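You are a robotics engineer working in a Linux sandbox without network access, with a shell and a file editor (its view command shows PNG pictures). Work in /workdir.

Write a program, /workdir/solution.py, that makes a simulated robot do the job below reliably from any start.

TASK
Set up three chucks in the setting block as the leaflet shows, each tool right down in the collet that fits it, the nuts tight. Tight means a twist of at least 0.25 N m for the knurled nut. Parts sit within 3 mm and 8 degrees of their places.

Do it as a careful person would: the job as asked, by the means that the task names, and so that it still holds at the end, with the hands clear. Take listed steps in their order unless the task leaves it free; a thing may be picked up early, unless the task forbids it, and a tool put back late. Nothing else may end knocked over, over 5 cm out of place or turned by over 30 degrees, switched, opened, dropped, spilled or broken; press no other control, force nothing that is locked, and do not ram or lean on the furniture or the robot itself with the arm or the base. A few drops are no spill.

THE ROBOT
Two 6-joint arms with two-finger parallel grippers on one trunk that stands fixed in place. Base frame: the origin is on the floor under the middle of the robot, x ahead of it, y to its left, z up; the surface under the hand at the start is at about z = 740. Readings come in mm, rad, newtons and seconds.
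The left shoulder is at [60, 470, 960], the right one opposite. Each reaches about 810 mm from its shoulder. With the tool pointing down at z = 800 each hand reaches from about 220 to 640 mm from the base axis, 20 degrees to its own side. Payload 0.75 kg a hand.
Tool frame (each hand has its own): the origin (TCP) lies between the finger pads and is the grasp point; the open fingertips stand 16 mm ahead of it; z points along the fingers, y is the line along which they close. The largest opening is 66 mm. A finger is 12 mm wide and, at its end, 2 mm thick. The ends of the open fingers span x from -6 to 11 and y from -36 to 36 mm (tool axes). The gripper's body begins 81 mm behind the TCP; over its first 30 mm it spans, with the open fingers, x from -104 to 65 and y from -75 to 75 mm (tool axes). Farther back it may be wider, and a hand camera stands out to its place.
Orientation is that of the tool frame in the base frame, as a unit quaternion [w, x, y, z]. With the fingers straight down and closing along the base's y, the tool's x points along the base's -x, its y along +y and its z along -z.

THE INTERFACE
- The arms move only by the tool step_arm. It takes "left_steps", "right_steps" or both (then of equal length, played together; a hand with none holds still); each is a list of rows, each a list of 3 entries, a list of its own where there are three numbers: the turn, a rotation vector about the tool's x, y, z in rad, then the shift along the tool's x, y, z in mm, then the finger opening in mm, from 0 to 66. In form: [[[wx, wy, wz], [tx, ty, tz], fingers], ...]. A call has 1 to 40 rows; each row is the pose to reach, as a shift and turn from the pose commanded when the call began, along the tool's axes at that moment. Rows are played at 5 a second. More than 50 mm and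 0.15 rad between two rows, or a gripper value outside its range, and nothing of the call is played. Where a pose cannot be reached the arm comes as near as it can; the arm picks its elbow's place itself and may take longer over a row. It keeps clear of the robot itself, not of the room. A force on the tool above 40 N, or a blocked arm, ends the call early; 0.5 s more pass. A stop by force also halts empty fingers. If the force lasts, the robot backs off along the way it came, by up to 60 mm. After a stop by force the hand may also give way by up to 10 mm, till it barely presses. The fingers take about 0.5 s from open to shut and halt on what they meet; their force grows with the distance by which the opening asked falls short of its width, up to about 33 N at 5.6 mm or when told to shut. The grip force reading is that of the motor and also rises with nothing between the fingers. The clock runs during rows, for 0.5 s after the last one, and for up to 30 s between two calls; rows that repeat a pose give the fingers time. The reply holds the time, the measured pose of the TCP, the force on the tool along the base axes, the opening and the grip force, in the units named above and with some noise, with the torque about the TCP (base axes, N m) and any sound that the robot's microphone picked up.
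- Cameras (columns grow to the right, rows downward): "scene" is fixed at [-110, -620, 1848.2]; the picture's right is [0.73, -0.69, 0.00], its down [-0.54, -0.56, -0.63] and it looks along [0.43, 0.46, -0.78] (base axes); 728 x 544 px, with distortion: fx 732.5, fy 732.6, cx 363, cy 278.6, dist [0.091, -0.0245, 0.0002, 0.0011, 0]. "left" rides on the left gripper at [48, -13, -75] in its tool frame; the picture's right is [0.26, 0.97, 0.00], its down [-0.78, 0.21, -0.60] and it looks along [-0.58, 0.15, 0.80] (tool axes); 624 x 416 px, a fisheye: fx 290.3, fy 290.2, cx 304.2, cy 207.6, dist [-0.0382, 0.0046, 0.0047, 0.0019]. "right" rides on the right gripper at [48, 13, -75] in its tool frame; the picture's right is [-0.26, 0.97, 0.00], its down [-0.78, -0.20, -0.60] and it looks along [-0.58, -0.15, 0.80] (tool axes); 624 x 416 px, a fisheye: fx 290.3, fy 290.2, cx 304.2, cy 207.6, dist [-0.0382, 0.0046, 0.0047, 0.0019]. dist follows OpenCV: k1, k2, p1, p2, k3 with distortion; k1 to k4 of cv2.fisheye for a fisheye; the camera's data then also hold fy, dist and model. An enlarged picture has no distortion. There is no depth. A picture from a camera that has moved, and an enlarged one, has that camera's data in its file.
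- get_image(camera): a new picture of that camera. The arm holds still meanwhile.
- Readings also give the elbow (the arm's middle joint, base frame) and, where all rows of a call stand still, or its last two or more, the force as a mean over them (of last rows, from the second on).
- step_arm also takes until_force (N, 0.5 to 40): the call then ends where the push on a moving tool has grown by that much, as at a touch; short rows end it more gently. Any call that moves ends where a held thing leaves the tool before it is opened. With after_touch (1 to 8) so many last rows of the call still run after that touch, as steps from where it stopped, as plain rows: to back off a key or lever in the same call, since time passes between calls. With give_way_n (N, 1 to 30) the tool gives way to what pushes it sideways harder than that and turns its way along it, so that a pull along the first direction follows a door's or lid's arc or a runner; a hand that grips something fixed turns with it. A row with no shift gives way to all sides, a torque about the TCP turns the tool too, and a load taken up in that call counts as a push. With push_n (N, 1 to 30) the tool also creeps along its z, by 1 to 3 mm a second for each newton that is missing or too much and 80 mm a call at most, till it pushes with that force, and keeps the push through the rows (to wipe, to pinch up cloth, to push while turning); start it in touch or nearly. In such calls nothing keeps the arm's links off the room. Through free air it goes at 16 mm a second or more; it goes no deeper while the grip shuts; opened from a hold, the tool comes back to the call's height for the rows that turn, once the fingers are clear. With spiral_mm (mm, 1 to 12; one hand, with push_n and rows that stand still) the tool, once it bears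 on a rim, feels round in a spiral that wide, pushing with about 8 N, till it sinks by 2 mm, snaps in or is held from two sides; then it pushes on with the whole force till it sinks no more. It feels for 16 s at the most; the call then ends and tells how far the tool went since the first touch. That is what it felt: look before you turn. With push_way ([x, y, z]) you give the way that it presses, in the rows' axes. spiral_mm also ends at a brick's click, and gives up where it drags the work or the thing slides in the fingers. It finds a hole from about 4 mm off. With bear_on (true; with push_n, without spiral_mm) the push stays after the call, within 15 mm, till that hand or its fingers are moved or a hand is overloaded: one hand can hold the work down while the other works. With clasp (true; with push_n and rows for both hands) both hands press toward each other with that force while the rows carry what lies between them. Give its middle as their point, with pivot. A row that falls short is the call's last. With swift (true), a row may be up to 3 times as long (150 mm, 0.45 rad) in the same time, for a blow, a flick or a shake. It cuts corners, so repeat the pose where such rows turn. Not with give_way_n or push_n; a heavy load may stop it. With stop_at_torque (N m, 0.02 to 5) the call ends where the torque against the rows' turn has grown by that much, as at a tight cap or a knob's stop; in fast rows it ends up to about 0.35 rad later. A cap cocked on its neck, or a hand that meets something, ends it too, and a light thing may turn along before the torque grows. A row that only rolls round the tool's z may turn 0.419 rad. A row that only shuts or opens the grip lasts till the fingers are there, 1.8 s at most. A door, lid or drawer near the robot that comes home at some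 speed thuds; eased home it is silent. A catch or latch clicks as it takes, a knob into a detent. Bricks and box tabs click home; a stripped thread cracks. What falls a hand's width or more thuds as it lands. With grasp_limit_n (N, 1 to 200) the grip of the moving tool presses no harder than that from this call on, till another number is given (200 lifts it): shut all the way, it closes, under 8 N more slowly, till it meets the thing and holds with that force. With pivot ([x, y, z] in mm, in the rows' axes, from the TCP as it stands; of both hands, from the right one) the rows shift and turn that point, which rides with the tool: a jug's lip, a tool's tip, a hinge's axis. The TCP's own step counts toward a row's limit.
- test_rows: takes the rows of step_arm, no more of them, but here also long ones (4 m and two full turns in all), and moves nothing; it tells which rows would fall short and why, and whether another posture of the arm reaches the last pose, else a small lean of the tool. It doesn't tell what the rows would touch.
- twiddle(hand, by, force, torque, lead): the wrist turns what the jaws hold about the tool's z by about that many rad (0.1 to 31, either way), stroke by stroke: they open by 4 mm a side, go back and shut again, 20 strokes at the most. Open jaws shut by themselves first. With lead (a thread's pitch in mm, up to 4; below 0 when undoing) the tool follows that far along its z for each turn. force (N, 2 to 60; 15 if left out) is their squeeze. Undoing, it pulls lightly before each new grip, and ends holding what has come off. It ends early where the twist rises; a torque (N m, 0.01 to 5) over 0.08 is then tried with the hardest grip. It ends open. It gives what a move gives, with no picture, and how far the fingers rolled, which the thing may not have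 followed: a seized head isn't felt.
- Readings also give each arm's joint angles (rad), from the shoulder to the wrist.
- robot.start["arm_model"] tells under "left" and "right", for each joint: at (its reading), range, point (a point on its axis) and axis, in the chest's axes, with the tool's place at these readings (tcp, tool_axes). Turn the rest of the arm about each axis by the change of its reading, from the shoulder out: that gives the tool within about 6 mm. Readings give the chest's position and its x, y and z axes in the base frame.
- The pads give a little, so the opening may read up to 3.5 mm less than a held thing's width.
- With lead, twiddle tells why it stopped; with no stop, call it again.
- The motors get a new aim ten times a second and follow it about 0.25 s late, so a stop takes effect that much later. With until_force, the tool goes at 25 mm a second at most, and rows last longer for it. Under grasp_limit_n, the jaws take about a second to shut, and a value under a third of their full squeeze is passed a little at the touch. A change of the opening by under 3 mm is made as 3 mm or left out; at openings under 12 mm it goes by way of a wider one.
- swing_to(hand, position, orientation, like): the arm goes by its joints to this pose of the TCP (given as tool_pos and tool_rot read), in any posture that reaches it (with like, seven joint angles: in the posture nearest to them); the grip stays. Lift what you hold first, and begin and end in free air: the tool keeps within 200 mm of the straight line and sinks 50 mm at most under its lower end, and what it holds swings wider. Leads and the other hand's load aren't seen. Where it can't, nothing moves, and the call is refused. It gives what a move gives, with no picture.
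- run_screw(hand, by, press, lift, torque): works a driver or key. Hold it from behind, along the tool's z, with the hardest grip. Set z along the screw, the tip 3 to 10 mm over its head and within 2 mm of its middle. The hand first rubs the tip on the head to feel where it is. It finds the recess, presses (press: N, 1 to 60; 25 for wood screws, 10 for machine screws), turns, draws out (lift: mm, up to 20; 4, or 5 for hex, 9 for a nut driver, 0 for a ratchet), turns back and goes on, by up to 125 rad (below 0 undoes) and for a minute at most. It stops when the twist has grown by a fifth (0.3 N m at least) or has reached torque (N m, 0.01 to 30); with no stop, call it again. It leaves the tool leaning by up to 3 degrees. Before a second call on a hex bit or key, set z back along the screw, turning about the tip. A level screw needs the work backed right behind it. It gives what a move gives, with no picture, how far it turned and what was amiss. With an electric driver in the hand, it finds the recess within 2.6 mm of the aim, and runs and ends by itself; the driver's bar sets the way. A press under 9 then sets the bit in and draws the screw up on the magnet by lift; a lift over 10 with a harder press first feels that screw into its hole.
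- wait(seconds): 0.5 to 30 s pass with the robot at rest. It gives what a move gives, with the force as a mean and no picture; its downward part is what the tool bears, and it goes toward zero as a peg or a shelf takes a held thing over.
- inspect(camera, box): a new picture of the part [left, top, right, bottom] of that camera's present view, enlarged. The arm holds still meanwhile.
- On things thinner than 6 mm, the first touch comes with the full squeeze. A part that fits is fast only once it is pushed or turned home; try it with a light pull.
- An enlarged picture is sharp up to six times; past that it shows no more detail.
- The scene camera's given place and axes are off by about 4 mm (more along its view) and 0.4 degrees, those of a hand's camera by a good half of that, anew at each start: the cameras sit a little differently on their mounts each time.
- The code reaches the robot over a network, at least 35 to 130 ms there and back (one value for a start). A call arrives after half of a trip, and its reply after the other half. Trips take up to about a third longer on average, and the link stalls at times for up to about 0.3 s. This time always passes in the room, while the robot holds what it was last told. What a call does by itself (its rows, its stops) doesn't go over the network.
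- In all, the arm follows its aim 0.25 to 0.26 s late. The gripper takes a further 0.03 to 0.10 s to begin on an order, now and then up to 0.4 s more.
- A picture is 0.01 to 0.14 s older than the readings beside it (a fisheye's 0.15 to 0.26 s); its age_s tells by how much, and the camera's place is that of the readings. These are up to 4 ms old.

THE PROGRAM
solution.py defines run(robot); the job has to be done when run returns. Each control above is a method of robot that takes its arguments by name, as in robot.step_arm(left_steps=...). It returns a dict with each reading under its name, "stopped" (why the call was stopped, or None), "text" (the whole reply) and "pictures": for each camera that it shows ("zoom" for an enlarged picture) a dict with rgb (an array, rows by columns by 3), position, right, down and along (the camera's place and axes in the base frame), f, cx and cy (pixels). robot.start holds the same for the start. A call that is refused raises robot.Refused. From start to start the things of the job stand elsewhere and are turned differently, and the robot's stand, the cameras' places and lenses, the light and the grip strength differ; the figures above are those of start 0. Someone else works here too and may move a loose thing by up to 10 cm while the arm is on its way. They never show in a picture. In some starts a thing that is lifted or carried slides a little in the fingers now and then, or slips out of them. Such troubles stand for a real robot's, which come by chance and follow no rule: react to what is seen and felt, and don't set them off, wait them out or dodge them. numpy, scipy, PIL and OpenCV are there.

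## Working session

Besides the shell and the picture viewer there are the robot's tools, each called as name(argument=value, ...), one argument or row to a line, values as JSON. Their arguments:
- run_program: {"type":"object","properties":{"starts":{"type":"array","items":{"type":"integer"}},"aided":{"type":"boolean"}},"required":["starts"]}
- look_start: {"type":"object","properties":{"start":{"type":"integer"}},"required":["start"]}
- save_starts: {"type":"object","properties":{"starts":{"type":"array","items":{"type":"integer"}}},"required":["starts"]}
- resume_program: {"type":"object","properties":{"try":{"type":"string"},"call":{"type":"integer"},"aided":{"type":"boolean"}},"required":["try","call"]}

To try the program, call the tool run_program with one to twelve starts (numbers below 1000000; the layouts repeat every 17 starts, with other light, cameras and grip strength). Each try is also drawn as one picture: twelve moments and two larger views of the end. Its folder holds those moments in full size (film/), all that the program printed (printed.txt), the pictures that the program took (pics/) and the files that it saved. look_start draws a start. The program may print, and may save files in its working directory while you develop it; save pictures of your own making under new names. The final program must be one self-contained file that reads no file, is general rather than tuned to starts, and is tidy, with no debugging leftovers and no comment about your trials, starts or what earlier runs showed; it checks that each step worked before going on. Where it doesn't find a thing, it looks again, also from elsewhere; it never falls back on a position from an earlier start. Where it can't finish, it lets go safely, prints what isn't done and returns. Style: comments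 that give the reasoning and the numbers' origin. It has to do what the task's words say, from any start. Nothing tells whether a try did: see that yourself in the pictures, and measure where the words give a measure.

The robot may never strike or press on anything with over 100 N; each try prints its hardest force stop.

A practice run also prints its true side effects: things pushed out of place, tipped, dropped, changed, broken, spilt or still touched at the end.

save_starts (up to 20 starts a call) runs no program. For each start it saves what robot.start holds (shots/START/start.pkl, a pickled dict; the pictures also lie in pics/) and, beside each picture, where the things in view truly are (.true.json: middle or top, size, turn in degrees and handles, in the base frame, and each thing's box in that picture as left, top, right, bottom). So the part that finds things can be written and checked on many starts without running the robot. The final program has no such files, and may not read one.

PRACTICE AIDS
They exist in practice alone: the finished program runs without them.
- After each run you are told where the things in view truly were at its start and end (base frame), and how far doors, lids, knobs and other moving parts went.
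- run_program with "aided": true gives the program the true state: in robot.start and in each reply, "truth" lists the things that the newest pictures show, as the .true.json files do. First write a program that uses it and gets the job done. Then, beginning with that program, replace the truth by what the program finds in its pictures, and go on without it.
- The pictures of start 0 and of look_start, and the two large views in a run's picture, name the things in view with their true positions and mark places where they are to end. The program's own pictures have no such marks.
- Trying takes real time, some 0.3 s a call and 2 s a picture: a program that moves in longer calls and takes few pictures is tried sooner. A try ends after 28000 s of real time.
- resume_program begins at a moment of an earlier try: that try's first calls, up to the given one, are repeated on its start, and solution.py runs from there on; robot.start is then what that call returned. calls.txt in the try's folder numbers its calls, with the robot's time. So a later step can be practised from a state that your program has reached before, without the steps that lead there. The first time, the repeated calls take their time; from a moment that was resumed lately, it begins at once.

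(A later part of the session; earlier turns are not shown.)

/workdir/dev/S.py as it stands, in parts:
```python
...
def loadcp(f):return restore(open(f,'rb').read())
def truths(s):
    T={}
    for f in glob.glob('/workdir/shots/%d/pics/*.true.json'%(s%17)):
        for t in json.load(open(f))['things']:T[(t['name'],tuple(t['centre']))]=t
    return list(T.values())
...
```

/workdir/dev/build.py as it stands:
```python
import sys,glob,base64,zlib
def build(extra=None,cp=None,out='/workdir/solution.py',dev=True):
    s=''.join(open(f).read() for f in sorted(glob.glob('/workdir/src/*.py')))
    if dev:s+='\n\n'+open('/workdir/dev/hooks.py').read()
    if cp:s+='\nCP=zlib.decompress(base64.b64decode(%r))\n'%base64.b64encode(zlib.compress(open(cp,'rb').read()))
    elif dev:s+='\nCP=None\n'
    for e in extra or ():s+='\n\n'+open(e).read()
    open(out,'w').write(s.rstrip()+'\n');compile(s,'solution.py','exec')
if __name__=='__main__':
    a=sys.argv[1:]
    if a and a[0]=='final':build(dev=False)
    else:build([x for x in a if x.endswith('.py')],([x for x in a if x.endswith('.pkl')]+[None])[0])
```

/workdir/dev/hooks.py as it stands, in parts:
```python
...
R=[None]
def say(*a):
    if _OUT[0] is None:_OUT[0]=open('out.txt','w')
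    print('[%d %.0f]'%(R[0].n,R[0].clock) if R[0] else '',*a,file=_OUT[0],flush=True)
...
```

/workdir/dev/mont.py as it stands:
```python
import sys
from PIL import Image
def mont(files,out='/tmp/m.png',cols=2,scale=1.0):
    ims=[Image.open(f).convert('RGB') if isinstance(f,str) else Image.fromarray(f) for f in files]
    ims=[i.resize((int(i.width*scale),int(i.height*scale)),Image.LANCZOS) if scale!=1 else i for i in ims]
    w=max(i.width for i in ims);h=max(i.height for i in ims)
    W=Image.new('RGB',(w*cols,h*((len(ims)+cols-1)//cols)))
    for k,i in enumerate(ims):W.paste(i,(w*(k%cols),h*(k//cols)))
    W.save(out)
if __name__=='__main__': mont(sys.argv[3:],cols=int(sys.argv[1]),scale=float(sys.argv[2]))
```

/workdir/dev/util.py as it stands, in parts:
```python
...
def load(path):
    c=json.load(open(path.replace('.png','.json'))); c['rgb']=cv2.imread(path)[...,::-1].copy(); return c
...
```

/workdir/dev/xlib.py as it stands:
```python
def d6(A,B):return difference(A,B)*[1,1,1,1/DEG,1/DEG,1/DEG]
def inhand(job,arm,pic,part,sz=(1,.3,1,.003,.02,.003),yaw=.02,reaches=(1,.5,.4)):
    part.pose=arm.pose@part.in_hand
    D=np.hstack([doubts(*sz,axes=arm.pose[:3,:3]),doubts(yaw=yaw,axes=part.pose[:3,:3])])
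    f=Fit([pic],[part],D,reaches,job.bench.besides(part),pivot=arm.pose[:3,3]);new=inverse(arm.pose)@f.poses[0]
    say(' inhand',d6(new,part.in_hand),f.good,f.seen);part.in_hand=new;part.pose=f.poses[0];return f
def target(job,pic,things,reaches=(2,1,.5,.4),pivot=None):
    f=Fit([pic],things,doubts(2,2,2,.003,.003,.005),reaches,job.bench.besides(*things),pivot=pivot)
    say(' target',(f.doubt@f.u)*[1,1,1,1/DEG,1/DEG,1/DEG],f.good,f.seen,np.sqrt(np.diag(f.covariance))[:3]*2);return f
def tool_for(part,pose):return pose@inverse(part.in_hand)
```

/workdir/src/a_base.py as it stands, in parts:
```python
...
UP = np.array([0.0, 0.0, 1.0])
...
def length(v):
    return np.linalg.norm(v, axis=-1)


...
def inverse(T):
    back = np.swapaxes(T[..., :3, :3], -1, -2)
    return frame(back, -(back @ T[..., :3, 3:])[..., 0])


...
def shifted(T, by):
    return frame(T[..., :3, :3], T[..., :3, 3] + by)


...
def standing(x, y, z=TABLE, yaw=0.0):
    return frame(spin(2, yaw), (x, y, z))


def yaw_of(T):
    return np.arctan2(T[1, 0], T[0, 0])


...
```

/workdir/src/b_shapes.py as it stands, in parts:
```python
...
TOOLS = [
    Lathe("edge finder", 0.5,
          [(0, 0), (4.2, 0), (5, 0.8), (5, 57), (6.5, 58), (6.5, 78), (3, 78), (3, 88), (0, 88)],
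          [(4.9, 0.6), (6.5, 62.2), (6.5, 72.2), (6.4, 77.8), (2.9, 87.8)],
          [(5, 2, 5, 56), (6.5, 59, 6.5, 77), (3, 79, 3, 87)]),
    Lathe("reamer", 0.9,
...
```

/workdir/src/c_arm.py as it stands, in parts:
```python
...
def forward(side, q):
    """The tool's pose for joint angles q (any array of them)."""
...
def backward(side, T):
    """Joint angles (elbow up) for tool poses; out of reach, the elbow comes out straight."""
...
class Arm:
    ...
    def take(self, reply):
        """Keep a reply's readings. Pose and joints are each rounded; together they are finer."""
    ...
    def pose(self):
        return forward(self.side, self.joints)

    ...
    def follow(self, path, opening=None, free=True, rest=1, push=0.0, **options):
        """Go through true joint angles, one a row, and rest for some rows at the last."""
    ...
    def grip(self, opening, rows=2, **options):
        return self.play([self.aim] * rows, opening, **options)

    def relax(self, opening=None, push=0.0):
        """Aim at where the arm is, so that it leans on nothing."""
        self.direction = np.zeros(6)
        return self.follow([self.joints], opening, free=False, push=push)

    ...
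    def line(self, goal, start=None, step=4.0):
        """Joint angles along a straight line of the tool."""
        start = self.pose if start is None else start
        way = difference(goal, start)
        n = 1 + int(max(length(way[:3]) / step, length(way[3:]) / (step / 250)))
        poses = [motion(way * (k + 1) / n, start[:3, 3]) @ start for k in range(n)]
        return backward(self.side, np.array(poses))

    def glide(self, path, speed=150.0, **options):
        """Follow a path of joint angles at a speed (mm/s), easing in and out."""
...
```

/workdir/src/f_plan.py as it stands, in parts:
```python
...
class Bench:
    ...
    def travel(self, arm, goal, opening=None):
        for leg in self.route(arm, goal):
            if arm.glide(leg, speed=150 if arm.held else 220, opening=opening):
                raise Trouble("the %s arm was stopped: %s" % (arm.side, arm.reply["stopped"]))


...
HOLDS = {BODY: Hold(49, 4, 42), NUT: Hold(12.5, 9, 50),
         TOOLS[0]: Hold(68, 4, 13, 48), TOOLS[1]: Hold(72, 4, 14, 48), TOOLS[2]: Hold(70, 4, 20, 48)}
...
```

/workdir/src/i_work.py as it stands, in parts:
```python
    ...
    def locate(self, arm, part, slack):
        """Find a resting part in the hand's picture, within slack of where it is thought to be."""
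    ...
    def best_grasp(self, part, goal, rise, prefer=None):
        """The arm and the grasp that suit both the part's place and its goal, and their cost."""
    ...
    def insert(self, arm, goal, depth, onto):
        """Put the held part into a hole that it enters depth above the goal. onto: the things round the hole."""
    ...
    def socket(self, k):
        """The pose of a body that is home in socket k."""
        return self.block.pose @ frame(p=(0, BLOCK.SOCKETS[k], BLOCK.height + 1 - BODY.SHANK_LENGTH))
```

View /tmp/m.png

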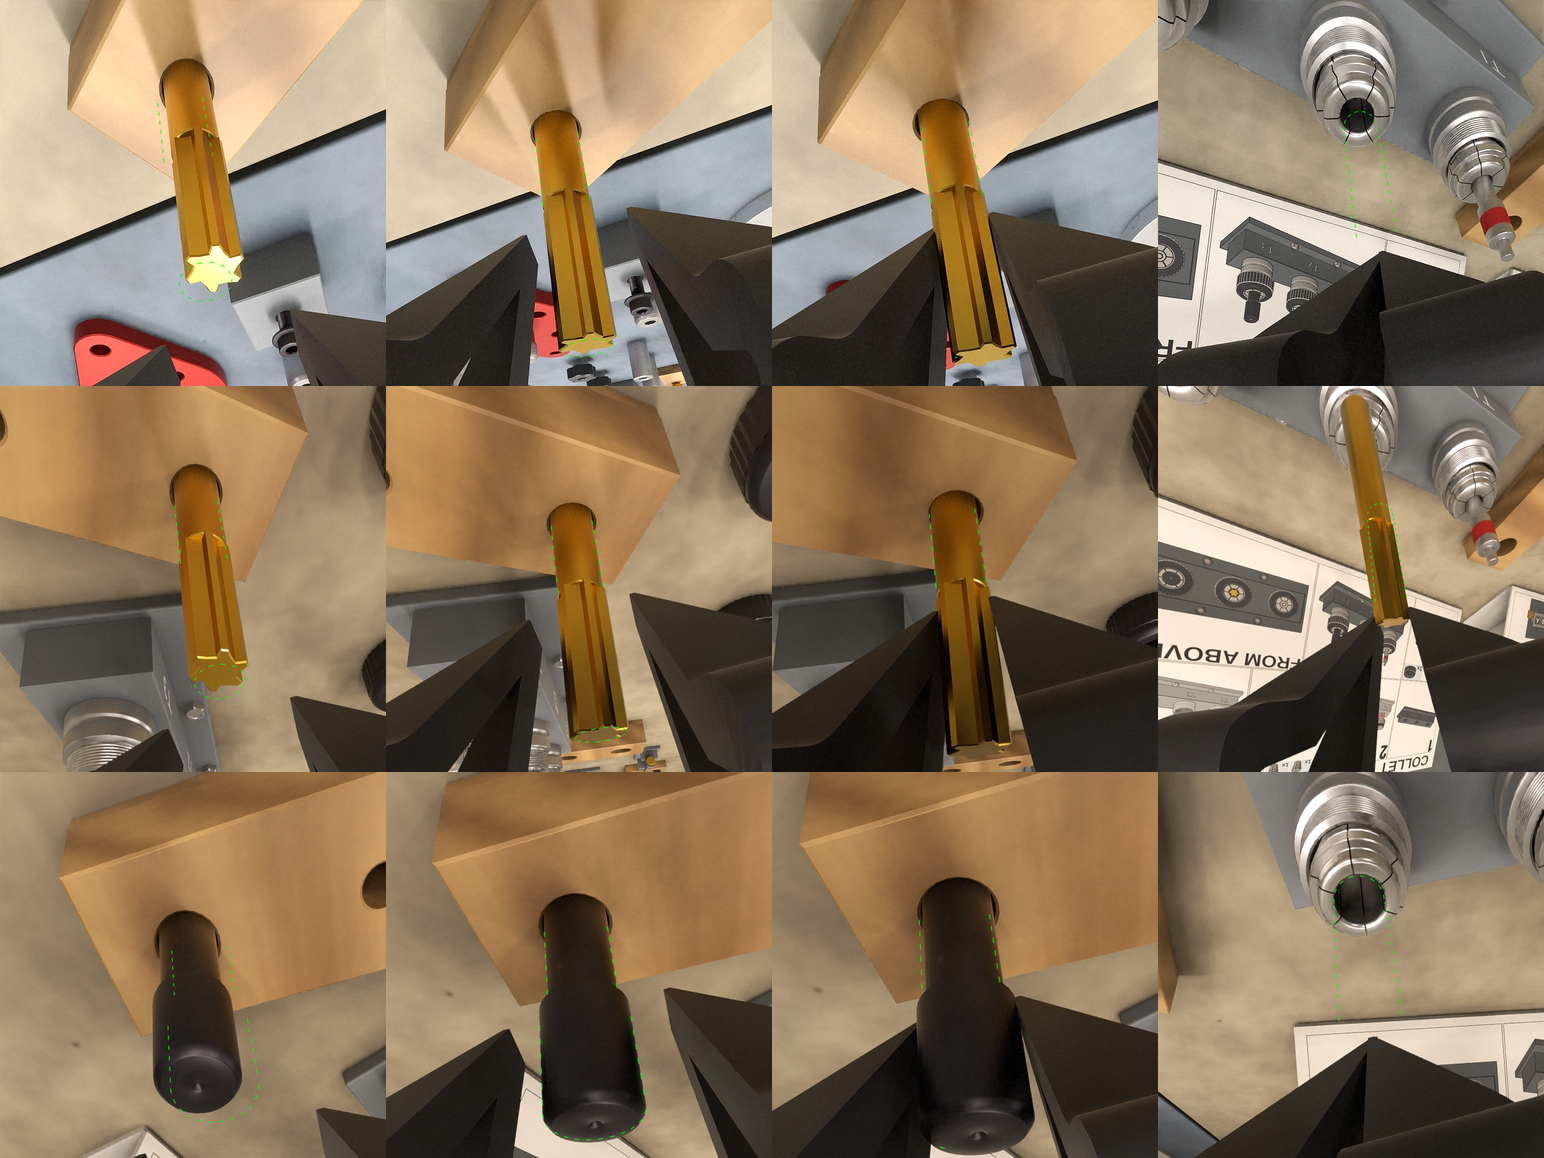

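```bash
cd /workdir; cat > dev/lg.py <<'E'
import sys;sys.path.insert(0,'/workdir/dev')
from S import *
L=pickle.load(open(sys.argv[1]+'/log.pkl','rb'))['log'];a=[int(x) for x in sys.argv[2:]]
for r in L:
    if any(x<=r['n']<=y for x,y in zip(a[::2],a[1::2])):
        T=forward(r['side'],r['read']+r['err'][:6]);print(r['n'],'%.1f'%r['t'],r['side'][0],T[:3,3],'gap',r['gap'],'F',r['F'],'T',r['T'],'lag',np.round((r['read']-r['aim']-r['lag'])*1e3),r['stop'] or '')
E
python3 dev/lg.py runs/025_start21 248 253 279 286 305 312; echo; python3 dev/lg.py runs/025_start24 309 316 365 371; grep -c . runs/025_start24/calls.txt; python3 - <<'E'
import pickle
for r in pickle.load(open('/workdir/runs/025_start24/log.pkl','rb'))['log']:
    if r['stop']:print(r['n'],r['stop'])
E
cat runs/025_start24/printed.txt | head
```

```text
249 398.3 r [ 455.77 -223.72  865.57] gap 11.8 F [ 0.   1.1 -2.2] T [-0.02  0.    0.03] lag [ 3.  3. -4. -3.  0.  5.] 
250 400.4 r [ 464.24 -221.78  929.6 ] gap 11.8 F [ 0.2  0.2 -3.2] T [ 0.03 -0.07 -0.03] lag [ 1. -3.  0. -6. -1.  7.] 
251 404.2 r [491.62  72.01 949.08] gap 11.8 F [-4.2 -5.2 -0.3] T [-0.02  0.03  0.03] lag [ -0.   5. -12.  -3.  14.  -2.] 
252 405.6 r [489.62  71.43 921.37] gap 11.8 F [-1.3 -2.1  0.5] T [ 0.03 -0.03 -0.02] lag [  0.  -7.  15.   2. -12.   7.] 
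253 407.0 r [490.32  71.27 909.89] gap 11.8 F [-1.3 -1.7  0.3] T [ 0.06 -0.03 -0.02] lag [ 1. -2.  6. -5. -4.  4.] 
280 438.8 r [ 410.05 -253.03  822.83] gap 13.0 F [-0.1  1.2  6.3] T [ 0.04  0.1  -0.07] lag [-1. -2.  2. -1. -5.  3.] 
282 440.5 r [ 410.53 -251.52  871.9 ] gap 0.0 F [-0.4  0.3 -1.3] T [ 0.01 -0.07 -0.01] lag [-0.  0. -0. -0. -0. -0.] stopped in row 6 (right hand): the held thing left the tool; the commanded pose is now the measured one
283 447.8 r [489.16  -3.93 946.53] gap 0.0 F [-2.3 -3.  -0.3] T [-0.05  0.03 -0.05] lag [  1.  -3.  20.  -1. -10.   2.] 
284 449.2 r [490.16  -2.03 922.57] gap 0.0 F [-2.4 -1.7 -0.3] T [-0.01  0.04 -0.01] lag [ 1.  9. -7.  2.  5. -3.] 
285 450.4 r [489.87  -1.74 914.55] gap 0.0 F [-0.2  0.4  1. ] T [-0.04  0.02  0.05] lag [ 2.  4. -5.  2.  4. -3.] 
306 471.8 r [ 505.33 -193.65  818.8 ] gap 36.0 F [ 2.4  1.9 -1.5] T [-0.02  0.06  0.02] lag [-0.  2. -2.  1.  0.  0.] 
307 472.9 r [ 505.11 -193.81  819.1 ] gap 19.2 F [ 0.7  1.2 -0.4] T [ 0.03 -0.03  0.  ] lag [-1.  1. -3.  1.  4. -5.] 
309 474.9 r [ 503.37 -195.77  865.47] gap 19.2 F [ 0.7 -0.1 -4. ] T [ 0.03 -0.08 -0.01] lag [-1. -1.  8.  2. -6.  0.] 
310 477.7 r [491.18 -78.37 941.15] gap 19.2 F [-2.3 -4.6 -1.8] T [0.04 0.   0.04] lag [  1.   1.  15.  -3. -12.   5.] 
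311 478.9 r [490.66 -77.91 921.69] gap 19.2 F [-2.  -2.9  0.1] T [-0.05  0.01 -0.04] lag [ 2.  2. -0.  3.  2. -3.] 
312 480.1 r [491.75 -77.85 910.57] gap 19.2 F [-0.1  1.5  0. ] T [0.01 0.04 0.03] lag [ 2.  3.  0. -3. -2.  3.] 

310 461.1 r [ 479.41 -241.21  822.19] gap 12.9 F [-1.5  0.   3.9] T [0.04 0.01 0.01] lag [-3.  1. -0.  2.  0. -5.] 
312 463.0 r [ 482.73 -242.42  869.95] gap 12.9 F [-0.3 -0.1 -3.8] T [ 0.03 -0.07  0.01] lag [-2.  1. -4.  1. -3. -1.] 
313 464.5 r [ 489.32 -241.48  892.37] gap 12.9 F [ 1.9  0.5 -1.7] T [ 0.01  0.04 -0.02] lag [ -2.  -2. -10.  -1.  -0.   4.] 
314 468.1 r [534.73 -70.99 973.61] gap 12.9 F [-3.8 -3.2 -0.9] T [-0.02  0.    0.01] lag [ 0.  0.  4.  2.  1. -1.] 
315 469.4 r [538.82 -67.44 937.48] gap 12.9 F [-3.  -2.1  3.9] T [ 0.01 -0.04  0.01] lag [  1.  -6. -19.  -2.  -3.   3.] 
316 471.0 r [541.75 -64.3  936.35] gap 12.9 F [ 4.9  3.  12.1] T [ 0.01  0.01 -0.01] lag [  2. -15. -26.  -1. -17.   0.] 
366 520.9 r [ 581.64 -284.98  819.12] gap 19.1 F [1.3 0.5 0.6] T [-0.06  0.01 -0.02] lag [-1.  0. -0.  3.  3. -4.] 
368 522.5 r [ 582.21 -286.22  868.78] gap 0.0 F [ 0.2 -0.4 -2.1] T [ 0.01 -0.03 -0.01] lag [ 0.  0. -0. -0.  0. -0.] stopped in row 6 (right hand): the held thing left the tool; the commanded pose is now the measured one
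369 526.2 r [ 536.01 -144.42  945.82] gap 0.0 F [ 0.1  0.4 -1.8] T [0.01 0.   0.02] lag [ 1. -0.  0. -1.  3. -5.] 
370 527.4 r [ 535.59 -143.02  919.63] gap 0.0 F [-2.8 -2.   1.1] T [-0.04  0.06  0.05] lag [ 1.  5.  1.  5. -9. -2.] 
371 528.5 r [ 534.62 -144.04  906.67] gap 0.0 F [1.6 1.  1.9] T [0.01 0.03 0.06] lag [ 1.  7.  4.  3. -5. -4.] 
477
92 stopped in row 2 (left hand): the force on the tool passed its limit at 40 N (the readings are from after the stop); the commanded pose is now the measured one
368 stopped in row 6 (right hand): the held thing left the tool; the commanded pose is now the measured one
```

```bash
cd /workdir; grep -h 'checkpoint prep' runs/025_start2*/out.txt; cat > dev/x12.py <<'E'
def tt(job,names):
    job.scene.take();T=R[0].truth;T=T['things'] if isinstance(T,dict) else T
    return [(t['name'][:6],t['centre'],t['yaw'],t.get('tilt')) for t in T if any(n in t['name'] for n in names)]
def main(job):
    B=job.bench
    for j,step in((1,4),(2,48),(0,48)):
        part=[t for t in B.things if t.shape is TOOLS[j]][0];hold=HOLDS[part.shape];goal=shifted(job.socket(j),40*UP)
        cost,arm,grasp=job.best_grasp(part,goal,60)
        B.travel(arm,backward(arm.side,shifted(part.pose@grasp,48*UP)),hold.opening)
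        for rep in range(3):
            job.locate(arm,part,8);arm.glide(arm.line(standing(*part.pose[:3,3],yaw_of(part.pose))@grasp),speed=60)
            p0=arm.pose;arm.grip(0);say('grip',d6(arm.pose,p0),arm.gap,arm.reply[arm.side+'_finger_force'],arm.force,tt(job,[part.shape.name,'tool block']))
            part.in_hand,arm.held=inverse(arm.pose)@part.pose,part;p0=arm.pose
            for h in np.arange(step,25,step) if step<25 else [24]:
                st=arm.glide(arm.line(shifted(p0,h*UP)),speed=80 if rep<2 else 15,free=False)
                say(' up',h,d6(arm.pose,p0),arm.gap,arm.force,st,tt(job,[part.shape.name,'tool block']))
            arm.glide(arm.line(shifted(p0,3*UP)),speed=30,free=False);part.in_hand=arm.held=None
            arm.relax(hold.opening);arm.glide(arm.line(shifted(arm.pose,48*UP)),speed=80);step=48
E
python3 dev/build.py dev/xlib.py dev/x12.py runs/025_start21/cp_prep.pkl
```

```text
[52 124] checkpoint prep
[54 121] checkpoint prep
```

resume_program(
  try="025_start21",
  call=52,
  aided=true,
)

```text
start 21: the program ran to its end; ended at 257 s after 97 calls; force stops 0; side effects: none; picture: runs/026_start21/film.png
truly, at the start (base frame, mm): chuck body middle [499.0, 304.0, 773.0], turned -114.0 degrees; small collet middle [339.0, 172.0, 760.0], turned -15.0 degrees; edge finder middle [453.0, -229.0, 790.0], turned -60.0 degrees; chuck body middle [386.0, 87.0, 773.0], turned 53.0 degrees; medium collet middle [425.0, 249.0, 760.0], turned -2.0 degrees; reamer middle [405.0, -256.0, 794.0], turned -60.0 degrees; chuck body middle [388.0, -18.0, 773.0], turned 83.0 degrees; large collet middle [282.0, 78.0, 760.0], turned 83.0 degrees; test bar middle [501.0, -201.0, 788.0], turned -60.0 degrees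; knurled nut middle [278.0, -15.0, 752.0], turned -94.0 degrees; knurled nut middle [375.0, -112.0, 752.0], turned -66.0 degrees; knurled nut middle [302.0, -230.0, 752.0], turned -94.0 degrees; tool block middle [453.0, -229.0, 757.0], turned -60.0 degrees; locking pin middle [350.0, 366.0, 764.0], turned -90.0 degrees; pin rest middle [350.0, 355.0, 752.0], turned -90.0 degrees; chuck block middle [475.0, 182.0, 755.0], turned -90.0 degrees
truly, at the end (base frame, mm): chuck body middle [499.0, 304.0, 773.0], turned -114.0 degrees; small collet middle [339.0, 172.0, 760.0], turned -15.0 degrees; edge finder middle [447.0, -235.0, 790.0], turned -63.0 degrees; chuck body middle [386.0, 87.0, 773.0], turned 53.0 degrees; medium collet middle [425.0, 249.0, 760.0], turned -2.0 degrees; reamer middle [398.0, -262.0, 794.0], turned -54.0 degrees; chuck body middle [388.0, -18.0, 773.0], turned 83.0 degrees; large collet middle [282.0, 78.0, 760.0], turned 83.0 degrees; test bar middle [495.0, -209.0, 788.0], turned -91.0 degrees; knurled nut middle [278.0, -15.0, 752.0], turned -94.0 degrees; knurled nut middle [375.0, -112.0, 752.0], turned -66.0 degrees; knurled nut middle [302.0, -230.0, 752.0], turned -94.0 degrees; tool block middle [447.0, -236.0, 757.0], turned -61.0 degrees; leaflet middle [718.0, 1.0, 873.0], turned -89.0 degrees; locking pin middle [350.0, 366.0, 764.0], turned -90.0 degrees; pin rest middle [350.0, 355.0, 752.0], turned -90.0 degrees
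```

```bash
cd /workdir; cat runs/026_start21/out.txt | cut -c1-220 | sed 's/  */ /g'
```

```text
[57 147] grip [ 0.16 -0.53 -0.5 -0.17 -0.01 0.08] 13.0 21.6 [-0.6 -0.5 2.5] [('reamer', [406.0, -256.0, 794.0], -60.0, 1), ('tool b', [453.0, -229.0, 757.0], -60.0, 0)]
[59 149] up 4 [ 0.19 0.14 2.78 -0.1 0.18 0.23] 13.0 [ 0.4 -0.8 -2.8] None [('reamer', [407.0, -256.0, 797.0], -60.0, 1), ('tool b', [453.0, -229.0, 757.0], -60.0, 0)]
[61 150] up 8 [ 0.21 0.07 6.47 -0.05 0.08 0.23] 13.0 [ 0.3 0. -4.1] None [('reamer', [407.0, -256.0, 801.0], -60.0, 1), ('tool b', [453.0, -229.0, 757.0], -60.0, 0)]
[63 151] up 12 [-0.06 0.28 10.28 0. 0.07 0.06] 12.9 [ 0.5 0.3 -3.2] None [('reamer', [406.0, -256.0, 805.0], -60.0, 1), ('tool b', [453.0, -229.0, 757.0], -60.0, 0)]
[65 153] up 16 [ 0.2 0.77 13.9 -0. 0.22 0.07] 12.9 [ 0.8 0.5 -3.1] None [('reamer', [407.0, -255.0, 808.0], -60.0, 1), ('tool b', [453.0, -229.0, 757.0], -60.0, 0)]
[67 154] up 20 [-0.82 0.94 17.1 0.05 0.37 -0.08] 12.9 [ 2.7 2.2 -3.6] None [('reamer', [406.0, -255.0, 811.0], -60.0, 1), ('tool b', [453.0, -229.0, 757.0], -60.0, 0)]
[69 155] up 24 [-0.78 -0.32 21.76 -0.19 0.27 0.01] 12.8 [ 2.2 1.8 -3.4] None [('reamer', [406.0, -257.0, 816.0], -57.0, 0), ('tool b', [453.0, -229.0, 757.0], -60.0, 0)]
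[76 164] grip [ 0.09 -0.2 -0.41 -0.1 -0.01 0.09] 12.9 21.7 [-0.5 0.5 2.3] [('reamer', [407.0, -256.0, 794.0], -55.0, 0), ('tool b', [454.0, -229.0, 757.0], -60.0, 0)]
[78 165] up 24 [-0.52 1.19 22.88 0.19 0.27 -0.02] 12.9 [ 0.5 0.1 -2.8] None [('reamer', [406.0, -255.0, 817.0], -54.0, 0), ('tool b', [454.0, -228.0, 757.0], -60.0, 0)]
[85 173] grip [ 0.06 -0.83 -0.8 -0.16 0.02 0.02] 12.9 21.7 [0.2 1.3 3.1] [('reamer', [407.0, -256.0, 794.0], -53.0, 1), ('tool b', [454.0, -228.0, 757.0], -60.0, 0)]
[87 176] up 24 [ 0.41 0.91 23.14 -0.11 0.16 -0.11] 12.9 [ 1.2 0. -2.8] None [('reamer', [408.0, -255.0, 818.0], -53.0, 1), ('tool b', [454.0, -228.0, 757.0], -60.0, 0)]
[97 194] grip [-0.2 0.17 -0.73 -0.05 0.05 0.03] 19.2 22.3 [-0.1 -0.5 3.8] [('test b', [502.0, -200.0, 788.0], -60.0, 1), ('tool b', [455.0, -228.0, 757.0], -60.0, 0)]
[99 196] up 24 [ 1.92 0.87 26.97 -0.16 -0.24 0.25] 18.0 [ 0.3 1.1 -3.6] None [('test b', [501.0, -202.0, 788.0], -79.0, 2), ('tool b', [454.0, -229.0, 757.0], -60.0, 0)]
[106 204] grip [-0.17 0.07 0.02 0.07 -0.06 0.17] 19.2 22.0 [0.2 1.3 2.8] [('test b', [501.0, -203.0, 788.0], -88.0, 0), ('tool b', [453.0, -230.0, 757.0], -61.0, 0)]
[108 206] up 24 [-1.17 -1.2 20.84 -0.23 0.09 0.03] 19.2 [ 0.6 0.4 -4.3] None [('test b', [500.0, -204.0, 809.0], -88.0, 0), ('tool b', [453.0, -230.0, 757.0], -61.0, 0)]
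[115 214] grip [-0.37 1.67 -0.13 0.48 -0.06 0.46] 19.2 22.4 [0.2 0.1 2.7] [('test b', [502.0, -204.0, 788.0], -89.0, 1), ('tool b', [453.0, -231.0, 757.0], -61.0, 0)]
[117 217] up 24 [-1.03 -1.04 20.9 -0.28 0.26 0.08] 19.2 [-0.5 0.7 -4.3] None [('test b', [501.0, -205.0, 809.0], -89.0, 1), ('tool b', [453.0, -231.0, 757.0], -61.0, 0)]
[126 230] grip [ 0.81 0.58 0.31 0.2 -0.14 -0.1 ] 11.9 21.8 [-3.1 -0.1 1.7] [('edge f', [448.0, -234.0, 790.0], -62.0, 1), ('tool b', [448.0, -234.0, 757.0], -61.0, 0)]
[128 232] up 24 [-0.2 -1.29 21.87 -0.38 -0.07 -0.05] 11.9 [-0.2 0.8 -2.8] None [('edge f', [448.0, -235.0, 812.0], -62.0, 1), ('tool b', [448.0, -235.0, 757.0], -61.0, 0)]
[135 240] grip [ 1.35 0.93 0.13 0.31 -0.44 -0.22] 11.9 22.0 [2. 0. 2.] [('edge f', [447.0, -235.0, 790.0], -63.0, 2), ('tool b', [448.0, -235.0, 757.0], -61.0, 0)]
[137 241] up 24 [-0.45 -0.35 24.25 -0.19 0.14 0.02] 11.9 [ 0.5 0.5 -2.9] None [('edge f', [447.0, -236.0, 815.0], -63.0, 1), ('tool b', [447.0, -235.0, 757.0], -61.0, 0)]
[144 249] grip [ 0.26 -0. -0.19 0. -0.07 -0.11] 11.7 21.4 [ 0.6 -0.5 3.6] [('edge f', [447.0, -235.0, 790.0], -63.0, 1), ('tool b', [447.0, -235.0, 757.0], -61.0, 0)]
[146 252] up 24 [ 0.12 -0.25 22.35 -0.15 0.27 0.07] 11.7 [-0.4 -0.1 -2.9] None [('edge f', [447.0, -236.0, 813.0], -63.0, 1), ('tool b', [447.0, -236.0, 757.0], -61.0, 0)]
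[149 257] real 190.709228515625
```

```bash
cd /workdir; cat > dev/x12.py <<'E'
def tt(job,names):
    job.scene.take();T=R[0].truth;T=T['things'] if isinstance(T,dict) else T
    return [(t['name'][:3],t['centre'],t['yaw'],t.get('tilt')) for t in T if any(n in t['name'] for n in names)]
def main(job):
    B=job.bench
    for j in(2,):
        part=[t for t in B.things if t.shape is TOOLS[j]][0];hold=HOLDS[part.shape];goal=shifted(job.socket(j),40*UP)
        cost,arm,grasp=job.best_grasp(part,goal,60)
        B.travel(arm,backward(arm.side,shifted(part.pose@grasp,48*UP)),hold.opening)
        for rep,off in enumerate([None,(4,0),(-4,0),(0,4),(0,-4)]):
            job.locate(arm,part,8);arm.glide(arm.line(standing(*part.pose[:3,3],yaw_of(part.pose))@grasp),speed=60)
            p0=arm.pose;arm.grip(0);say('grip',off,arm.gap,arm.reply[arm.side+'_finger_force'],arm.force,tt(job,[part.shape.name,'tool block']))
            part.in_hand,arm.held=inverse(arm.pose)@part.pose,part;p0=arm.pose
            if off is None:
                for push in(3,6,9,12,15,18,21):
                    arm.follow([backward(arm.side,shifted(arm.pose,-UP))],free=False,push=push);say(' push',push,d6(arm.pose,p0),arm.force)
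                    if arm.pose[2,3]<p0[2,3]-5:break
            else:
                y=p0[:3,1];x=np.cross(y,UP)
                for h in(5,10,15,20):
                    st=arm.glide(arm.line(shifted(p0,h*UP+(off[0]*x+off[1]*y)*h/20)),speed=80,free=False)
                    say(' up',h,d6(arm.pose,p0)[:3],arm.gap,arm.force,st,tt(job,[part.shape.name,'tool block']))
                arm.glide(arm.line(shifted(arm.pose,-14*UP)),speed=30,free=False)
            part.in_hand=arm.held=None
            arm.relax(hold.opening);arm.glide(arm.line(shifted(arm.pose,48*UP)),speed=80)
E
python3 dev/build.py dev/xlib.py dev/x12.py runs/025_start21/cp_prep.pkl
```

```text
(no output)
```

resume_program(
  try="025_start21",
  call=52,
  aided=true,
)

```text
start 21: the program ran to its end; ended at 206 s after 71 calls; force stops 0; side effects: none; picture: runs/027_start21/film.png
truly, at the start (base frame, mm): chuck body middle [499.0, 304.0, 773.0], turned -114.0 degrees; small collet middle [339.0, 172.0, 760.0], turned -15.0 degrees; edge finder middle [453.0, -229.0, 790.0], turned -60.0 degrees; chuck body middle [386.0, 87.0, 773.0], turned 53.0 degrees; medium collet middle [425.0, 249.0, 760.0], turned -2.0 degrees; reamer middle [405.0, -256.0, 794.0], turned -60.0 degrees; chuck body middle [388.0, -18.0, 773.0], turned 83.0 degrees; large collet middle [282.0, 78.0, 760.0], turned 83.0 degrees; test bar middle [501.0, -201.0, 788.0], turned -60.0 degrees; knurled nut middle [278.0, -15.0, 752.0], turned -94.0 degrees; knurled nut middle [375.0, -112.0, 752.0], turned -66.0 degrees; knurled nut middle [302.0, -230.0, 752.0], turned -94.0 degrees; tool block middle [453.0, -229.0, 757.0], turned -60.0 degrees; locking pin middle [350.0, 366.0, 764.0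], turned -90.0 degrees; pin rest middle [350.0, 355.0, 752.0], turned -90.0 degrees; chuck block middle [475.0, 182.0, 755.0], turned -90.0 degrees
truly, at the end (base frame, mm): chuck body middle [499.0, 304.0, 773.0], turned -114.0 degrees; small collet middle [339.0, 172.0, 760.0], turned -15.0 degrees; edge finder middle [459.0, -226.0, 790.0], turned -61.0 degrees; chuck body middle [386.0, 87.0, 773.0], turned 53.0 degrees; medium collet middle [425.0, 249.0, 760.0], turned -2.0 degrees; reamer middle [410.0, -254.0, 794.0], turned -60.0 degrees; chuck body middle [388.0, -18.0, 773.0], turned 83.0 degrees; large collet middle [282.0, 78.0, 760.0], turned 83.0 degrees; test bar middle [507.0, -199.0, 788.0], turned -63.0 degrees; knurled nut middle [278.0, -15.0, 752.0], turned -94.0 degrees; knurled nut middle [375.0, -112.0, 752.0], turned -66.0 degrees; knurled nut middle [302.0, -230.0, 752.0], turned -94.0 degrees; tool block middle [458.0, -226.0, 757.0], turned -60.0 degrees; screw block middle [408.0, -375.0, 754.0], turned -90.0 degrees; hub blank middle [510.0, -410.0, 754.0], turned -90.0 degrees; leaflet middle [718.0, 1.0, 873.0], turned -89.0 degrees
```

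```bash
cd /workdir; cat runs/027_start21/out.txt | cut -c1-220 | sed 's/  */ /g;s/\.0\b//g'
```

```text
[57 146] grip None 19.2 22.2 [0.2 0.4 3.5] [('tes', [501, -202, 788], -60, 1), ('too', [453, -229, 757], -60, 0)]
[58 147] push 3 [-0.44 0.33 -0.12 -0. 0.01 0.31] [-1.9 -2.4 8.4]
[59 148] push 6 [-0.34 1.01 -0.31 0.24 -0.18 0.28] [ 0. -0.4 12.2]
[60 149] push 9 [-0.87 0.72 -3.42 0.09 -0.16 0.25] [ 1.4 0.8 14.7]
[61 150] push 12 [ -3.11 -0.35 -12.41 -0.38 0.45 0.81] [ 2.4 0.8 16.7]
[67 155] grip (4, 0) 19.2 22.3 [-2.5 -0.5 2.2] [('tes', [502, -202, 788], -59, 0), ('too', [453, -229, 757], -60, 0)]
[69 157] up 5 [-0.14 -0.2 3.81] 19.1 [-0.5 0.7 -3.3] None [('tes', [502, -202, 792], -61, 0), ('too', [453, -229, 757], -60, 0)]
[71 158] up 10 [-0.05 0.05 7.92] 19.2 [-0.5 -1.2 -4.5] None [('tes', [502, -201, 796], -61, 0), ('too', [453, -229, 757], -60, 0)]
[73 159] up 15 [ 0.5 1.1 12.47] 19.2 [-0.1 -0.7 -3.9] None [('tes', [502, -201, 800], -61, 0), ('too', [454, -229, 757], -60, 0)]
[75 161] up 20 [ 1.39 1.99 17.87] 19.2 [ 0.1 -1.5 -3.8] None [('tes', [503, -200, 806], -61, 0), ('too', [455, -228, 757], -60, 0)]
[82 169] grip (-4, 0) 19.2 21.7 [1.2 1.2 3.8] [('tes', [504, -199, 788], -61, 1), ('too', [456, -227, 757], -60, 0)]
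[84 170] up 5 [-1.37 -0.81 4.62] 19.2 [ 3.3 2.4 -3.8] None [('tes', [503, -200, 793], -62, 1), ('too', [456, -227, 757], -60, 0)]
[86 172] up 10 [-1.86 -1.29 10.53] 19.2 [ 1.2 0.7 -3.7] None [('tes', [503, -200, 799], -62, 1), ('too', [455, -227, 757], -60, 0)]
[88 173] up 15 [-1.82 -1.38 15.48] 19.2 [ 0.1 -0.2 -3.9] None [('tes', [503, -201, 804], -62, 1), ('too', [455, -227, 757], -60, 0)]
[90 174] up 20 [-1.58 -1.2 22.43] 19.2 [ 2.3 1.5 -3.5] None [('tes', [503, -200, 811], -61, 1), ('too', [455, -227, 757], -60, 0)]
[97 182] grip (0, 4) 19.2 22 [ 0. -0.3 4.1] [('tes', [503, -199, 788], -62, 1), ('too', [455, -227, 757], -60, 0)]
[99 184] up 5 [-1.4 -0.8 5.02] 19.2 [ 2.8 1.6 -3.2] None [('tes', [502, -200, 793], -62, 1), ('too', [455, -228, 757], -60, 0)]
[101 185] up 10 [-1.5 -0.15 9.39] 19.2 [ 0. 0.2 -3.9] None [('tes', [502, -199, 798], -62, 1), ('too', [454, -228, 757], -60, 0)]
[103 186] up 15 [-1.61 0.16 13.6 ] 19.2 [-0.7 -0.6 -4.4] None [('tes', [502, -199, 802], -62, 1), ('too', [454, -228, 757], -60, 0)]
[105 188] up 20 [-2.37 1.56 20.61] 19.2 [ 2.4 1.5 -3.9] None [('tes', [501, -198, 809], -62, 1), ('too', [454, -227, 757], -59, 0)]
[112 196] grip (0, -4) 19.1 22.4 [ 0.7 -0.1 1.7] [('tes', [502, -198, 788], -63, 0), ('too', [455, -226, 757], -59, 0)]
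[114 197] up 5 [0.59 0.04 2.3 ] 19.1 [-0.9 0.1 -4.3] None [('tes', [503, -198, 790], -63, 0), ('too', [455, -226, 757], -59, 0)]
[116 199] up 10 [1.63 0.1 8.84] 19.1 [-0.6 1.1 -4.1] None [('tes', [504, -198, 797], -63, 0), ('too', [456, -226, 757], -59, 0)]
[118 200] up 15 [ 2.63 -0.14 15.5 ] 19.1 [ 3.6 3.4 -2.5] None [('tes', [505, -198, 804], -63, 0), ('too', [457, -226, 757], -60, 0)]
[120 201] up 20 [ 3.34 -1.54 19.45] 19.1 [-1. 0.4 -4.9] None [('tes', [505, -199, 808], -63, 0), ('too', [457, -226, 757], -60, 0)]
[123 206] real 95.28130674362183
```

```bash
cd /workdir
sed -n '1,60p' runs/025_start24/out.txt | cut -c1-130 | awk '!/lower/ || (NR>28 && NR<42)'; python3 dev/lg.py runs/025_start24 89 94; grep -h 'pick\|relay' runs/025_start24/out.txt | head -9; python3 -c "
import sys;sys.path.insert(0,'dev')
from S import *
print([t for t in truths(24) if 'leaf' in t['name']]);j=loadcp('runs/025_start24/cp_prep.pkl');print(j.bench.clutter.foot,j.block.pose[:3,3])"
```

```text
[54 121] checkpoint prep
[54 121] pick chuck body [479.59 212.4  740.  ] left cost 0.6 tilt 40
[56 147] yaw 24 0.141 0.091
[56 147] seen [ 3.27 -2.42 -0.98] miss [  3.11  -3.59 -41.48]
[56 147] pick chuck body [482.86 209.98 739.02] left cost 0.7 tilt 45
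[58 151] yaw 30 0.116 0.113
[58 151] seen [-0.28 -0.58 -0.05] miss [  0.07  -0.28 -40.14]
[60 153] yaw 30 0.246 0.215
[60 153] seen [ 0.6   1.   -0.27] miss [0.18 0.74 0.82]
[61 155] gap 41.7
[62 155] in hand [ 0.07 -0.9   0.51 -0.74 -0.26 -0.68] 99 108
[63 157] turn cost 0.9212170013837261
[67 162] in hand [ 0.07  0.04 -0.11 -0.02  0.23  0.02] 39 108
[67 162] target [ 0.05  0.49  0.35 -0.03 -0.03  0.06] 42 60
[81 176]   lower [-0.05 -0.01 13.52  0.01 -0.07 -0.13] 0 [-5.2  2.1  2.7]
[82 177]   lower [ 0.2  -0.2  13.2  -0.11 -0.15  0.06] 0 [-9.4  7.5  2.6]
[83 178]   lower [ 0.26 -0.08 13.2  -0.02 -0.03  0.18] 1.5 [-7.5  7.6  3.9]
[84 179]   lower [ 0.44  0.02 12.37 -0.09 -0.36  0.06] 3.0 [-2.9  1.8  5.6]
[85 180]   lower [-0.54  0.9   4.04 -0.01  0.31  0.17] 4.5 [-0.1  0.3  0. ]
[86 181]   lower [ 0.24  0.55  3.02 -0.06  0.06  0.32] 2 [-8.9  8.1  6.1]
[87 182]   lower [ 0.04 -0.28  2.84 -0.14  0.15  0.39] 0 [-11.   10.2   2.6]
[88 183]   lower [ 0.34 -0.27  2.84 -0.18 -0.12  0.62] 1.5 [-8.5  5.8  8.3]
[89 184]   lower [ 0.26 -0.12  2.87 -0.18  0.08  0.26] 3.0 [-7.   6.6 10.8]
[90 185]   lower [ 0.25 -0.12  2.78 -0.18  0.08  0.25] 4.5 [-8.1  6.6 12.6]
[91 186]   lower [ 0.58 -0.12  2.72 -0.18 -0.31  0.53] 6.0 [-6.9  5.9 13.9]
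[94 188] SEATED chuck body [ 0.58 -0.51 -0.08 -0.13 -0.52 -0.  ] 77 85
[94 188] checkpoint body0
[94 188] pick chuck body [626.57 172.01 740.  ] left cost 8.3 tilt 30
[98 194] yaw 69 0.268 0.172
[98 194] seen [ 3.   -3.25 -0.51] miss [  2.76  -3.35 -42.04]
[98 194] pick chuck body [629.57 168.76 739.49] left cost 8.3 tilt 35
[101 198] yaw 72 0.238 0.176
[101 198] seen [ 0.14 -0.19 -0.23] miss [ -0.62  -0.27 -40.61]
[103 200] yaw 72 0.260 0.141
[103 200] seen [-1.53  0.8  -1.29] miss [-0.4  -0.07 -0.32]
[104 202] gap 41.3
[105 202] in hand [-0.36  0.55 -0.04  0.14 -0.04  0.21] 43 100
[106 203] turn cost inf
[106 203] relay 0.27683190194999596 [350.  50. 740.] -10.000000000000004
[110 213] in hand [-0.47  0.06 -0.03  0.03 -0.58  0.06] 44 99
[117 221] pick chuck body [349.38  47.97 740.  ] right cost 0.4 tilt 30
89 183.7 l [536.73   5.74 805.16] gap 41.3 F [-7.   6.6 10.8] T [-0.1   0.07  0.17] lag [  0. -15.  -8.  -4.   0.   5.] 
90 184.7 l [536.73   5.74 805.06] gap 41.3 F [-8.1  6.6 12.6] T [0.01 0.23 0.11] lag [  0. -20. -12.  -1.  -3.   5.] 
91 185.7 l [536.68   5.73 805.  ] gap 41.3 F [-6.9  5.9 13.9] T [-0.03  0.19 -0.08] lag [ -2. -25. -12.  31.  -5. -27.] 
92 186.5 l [535.73   6.21 799.93] gap 56.6 F [-2.2  2.   3.7] T [-0.1  -0.05  0.04] lag [-0. -0.  0.  0.  0.  0.] stopped in row 2 (left hand): the force on the tool passed its limit at 40 N (the readings are from after the stop); the commanded pose is now the measured one
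93 188.1 l [534.51   7.13 836.17] gap 58.5 F [-0.4  0.2 -2.3] T [-0.02 -0.01  0.  ] lag [ -1.   5.  -3. -13.  10.  10.] 
[54 121] pick chuck body [479.59 212.4  740.  ] left cost 0.6 tilt 40
[56 147] pick chuck body [482.86 209.98 739.02] left cost 0.7 tilt 45
[94 188] pick chuck body [626.57 172.01 740.  ] left cost 8.3 tilt 30
[98 194] pick chuck body [629.57 168.76 739.49] left cost 8.3 tilt 35
[106 203] relay 0.27683190194999596 [350.  50. 740.] -10.000000000000004
[117 221] pick chuck body [349.38  47.97 740.  ] right cost 0.4 tilt 30
[152 264] pick chuck body [444.01 -27.37 740.  ] right cost 0.4 tilt 20
[159 274] pick chuck body [444.92 -29.7  739.75] right cost 0.4 tilt 25
[191 310] pick small collet [322.46 127.78 739.99] left cost 0.5 tilt 35
[]
690.0 [536.41 -69.9  740.  ]
```

View /workdir/runs/025_start24/film.png

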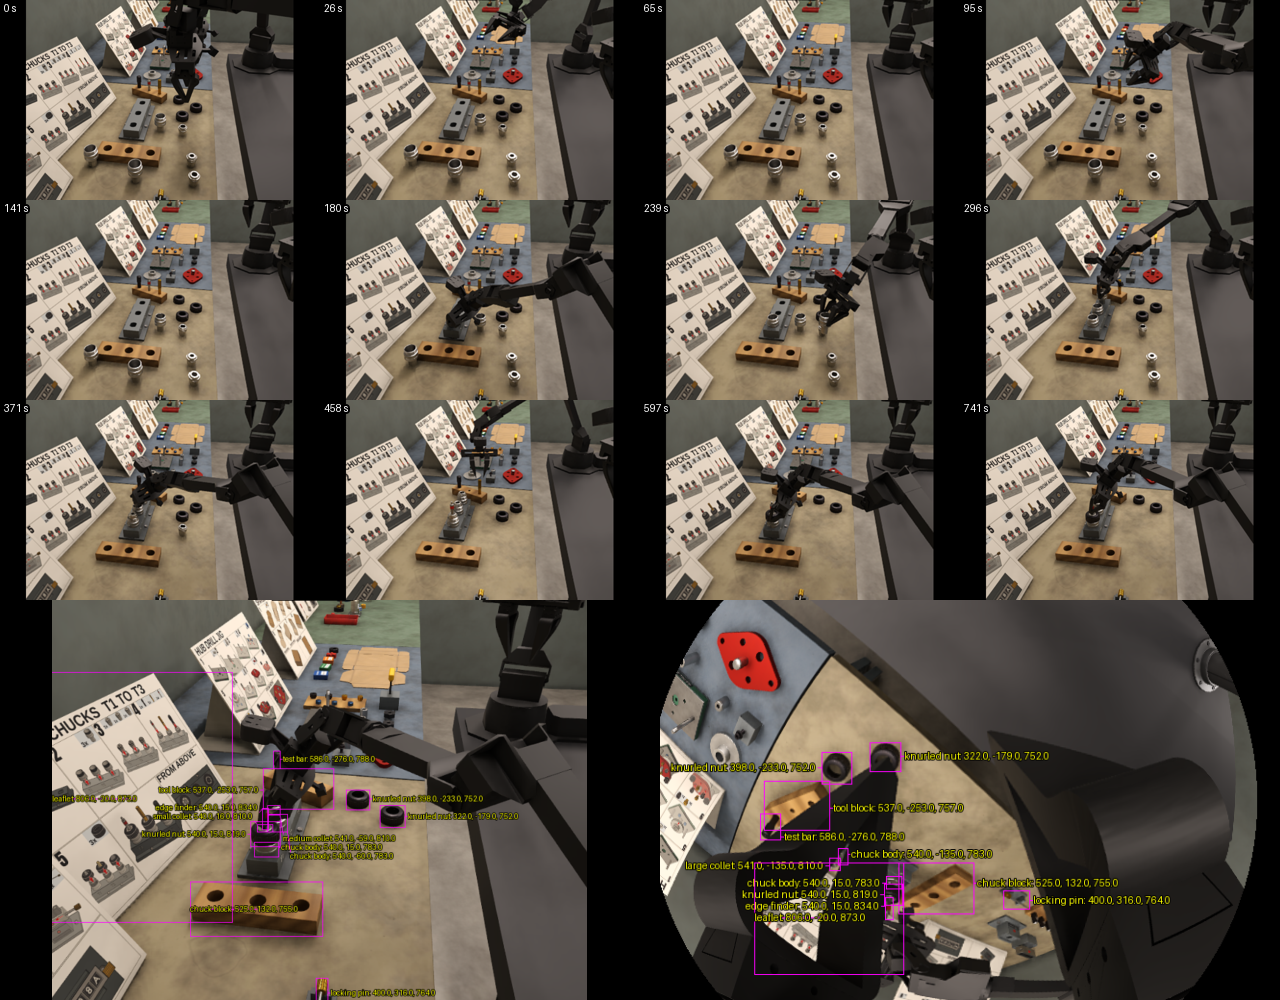

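```bash
cd /workdir; python3 - <<'E'
import sys;sys.path.insert(0,'dev')
from S import *
np.set_printoptions(precision=3)
L=pickle.load(open('runs/025_start24/log.pkl','rb'))['log']
for r in L:
    if 88<=r['n']<=93:print(r['n'],r['read'],r['aim'],r['err'][:6] if r['n']==93 else '')
# force reading size against elbow angle, free moves
import collections
D=collections.defaultdict(list)
for d in glob.glob('runs/02[45]*'):
  for r in pickle.load(open(d+'/log.pkl','rb'))['log']:
    D[round(r['read'][2]*5)/5].append(length(r['F'][:2]))
for k in sorted(D):print(k,len(D[k]),np.percentile(D[k],[50,95,100]).round(1))
E
```

```text
88 [-0.852  0.909  1.194  0.801  0.415 -0.98 ] [-0.844  0.902  1.191  0.8    0.402 -0.97 ] 
89 [-0.849  0.908  1.194  0.782  0.411 -0.957] [-0.844  0.907  1.194  0.789  0.405 -0.957] 
90 [-0.849  0.908  1.194  0.782  0.411 -0.957] [-0.844  0.912  1.198  0.796  0.408 -0.97 ] 
91 [-0.852  0.908  1.197  0.812  0.412 -0.988] [-0.844  0.917  1.201  0.794  0.41  -0.97 ] 
92 [-0.851  0.916  1.198  0.81   0.407 -0.986] [-0.851  0.893  1.188  0.813  0.406 -0.989] 
93 [-0.852  0.846  1.195  0.684  0.474 -0.853] [-0.851  0.807  1.18   0.696  0.465 -0.86 ] [ 0.001 -0.001 -0.001 -0.048 -0.025 -0.01 ]
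0.6 84 [6.8 8.4 9.4]
0.8 38 [3.1 7.  9.7]
1.0 139 [1.6 6.3 9. ]
1.2 382 [ 1.8  5.9 15. ]
1.4 138 [1.5 5.  5.4]
1.6 40 [1.5 4.8 5.2]
1.8 142 [1.4 3.9 6.5]
2.0 14 [2.4 2.9 3. ]
2.2 16 [1.6 3.3 3.5]
2.4 25 [2.3 2.9 3.1]
```

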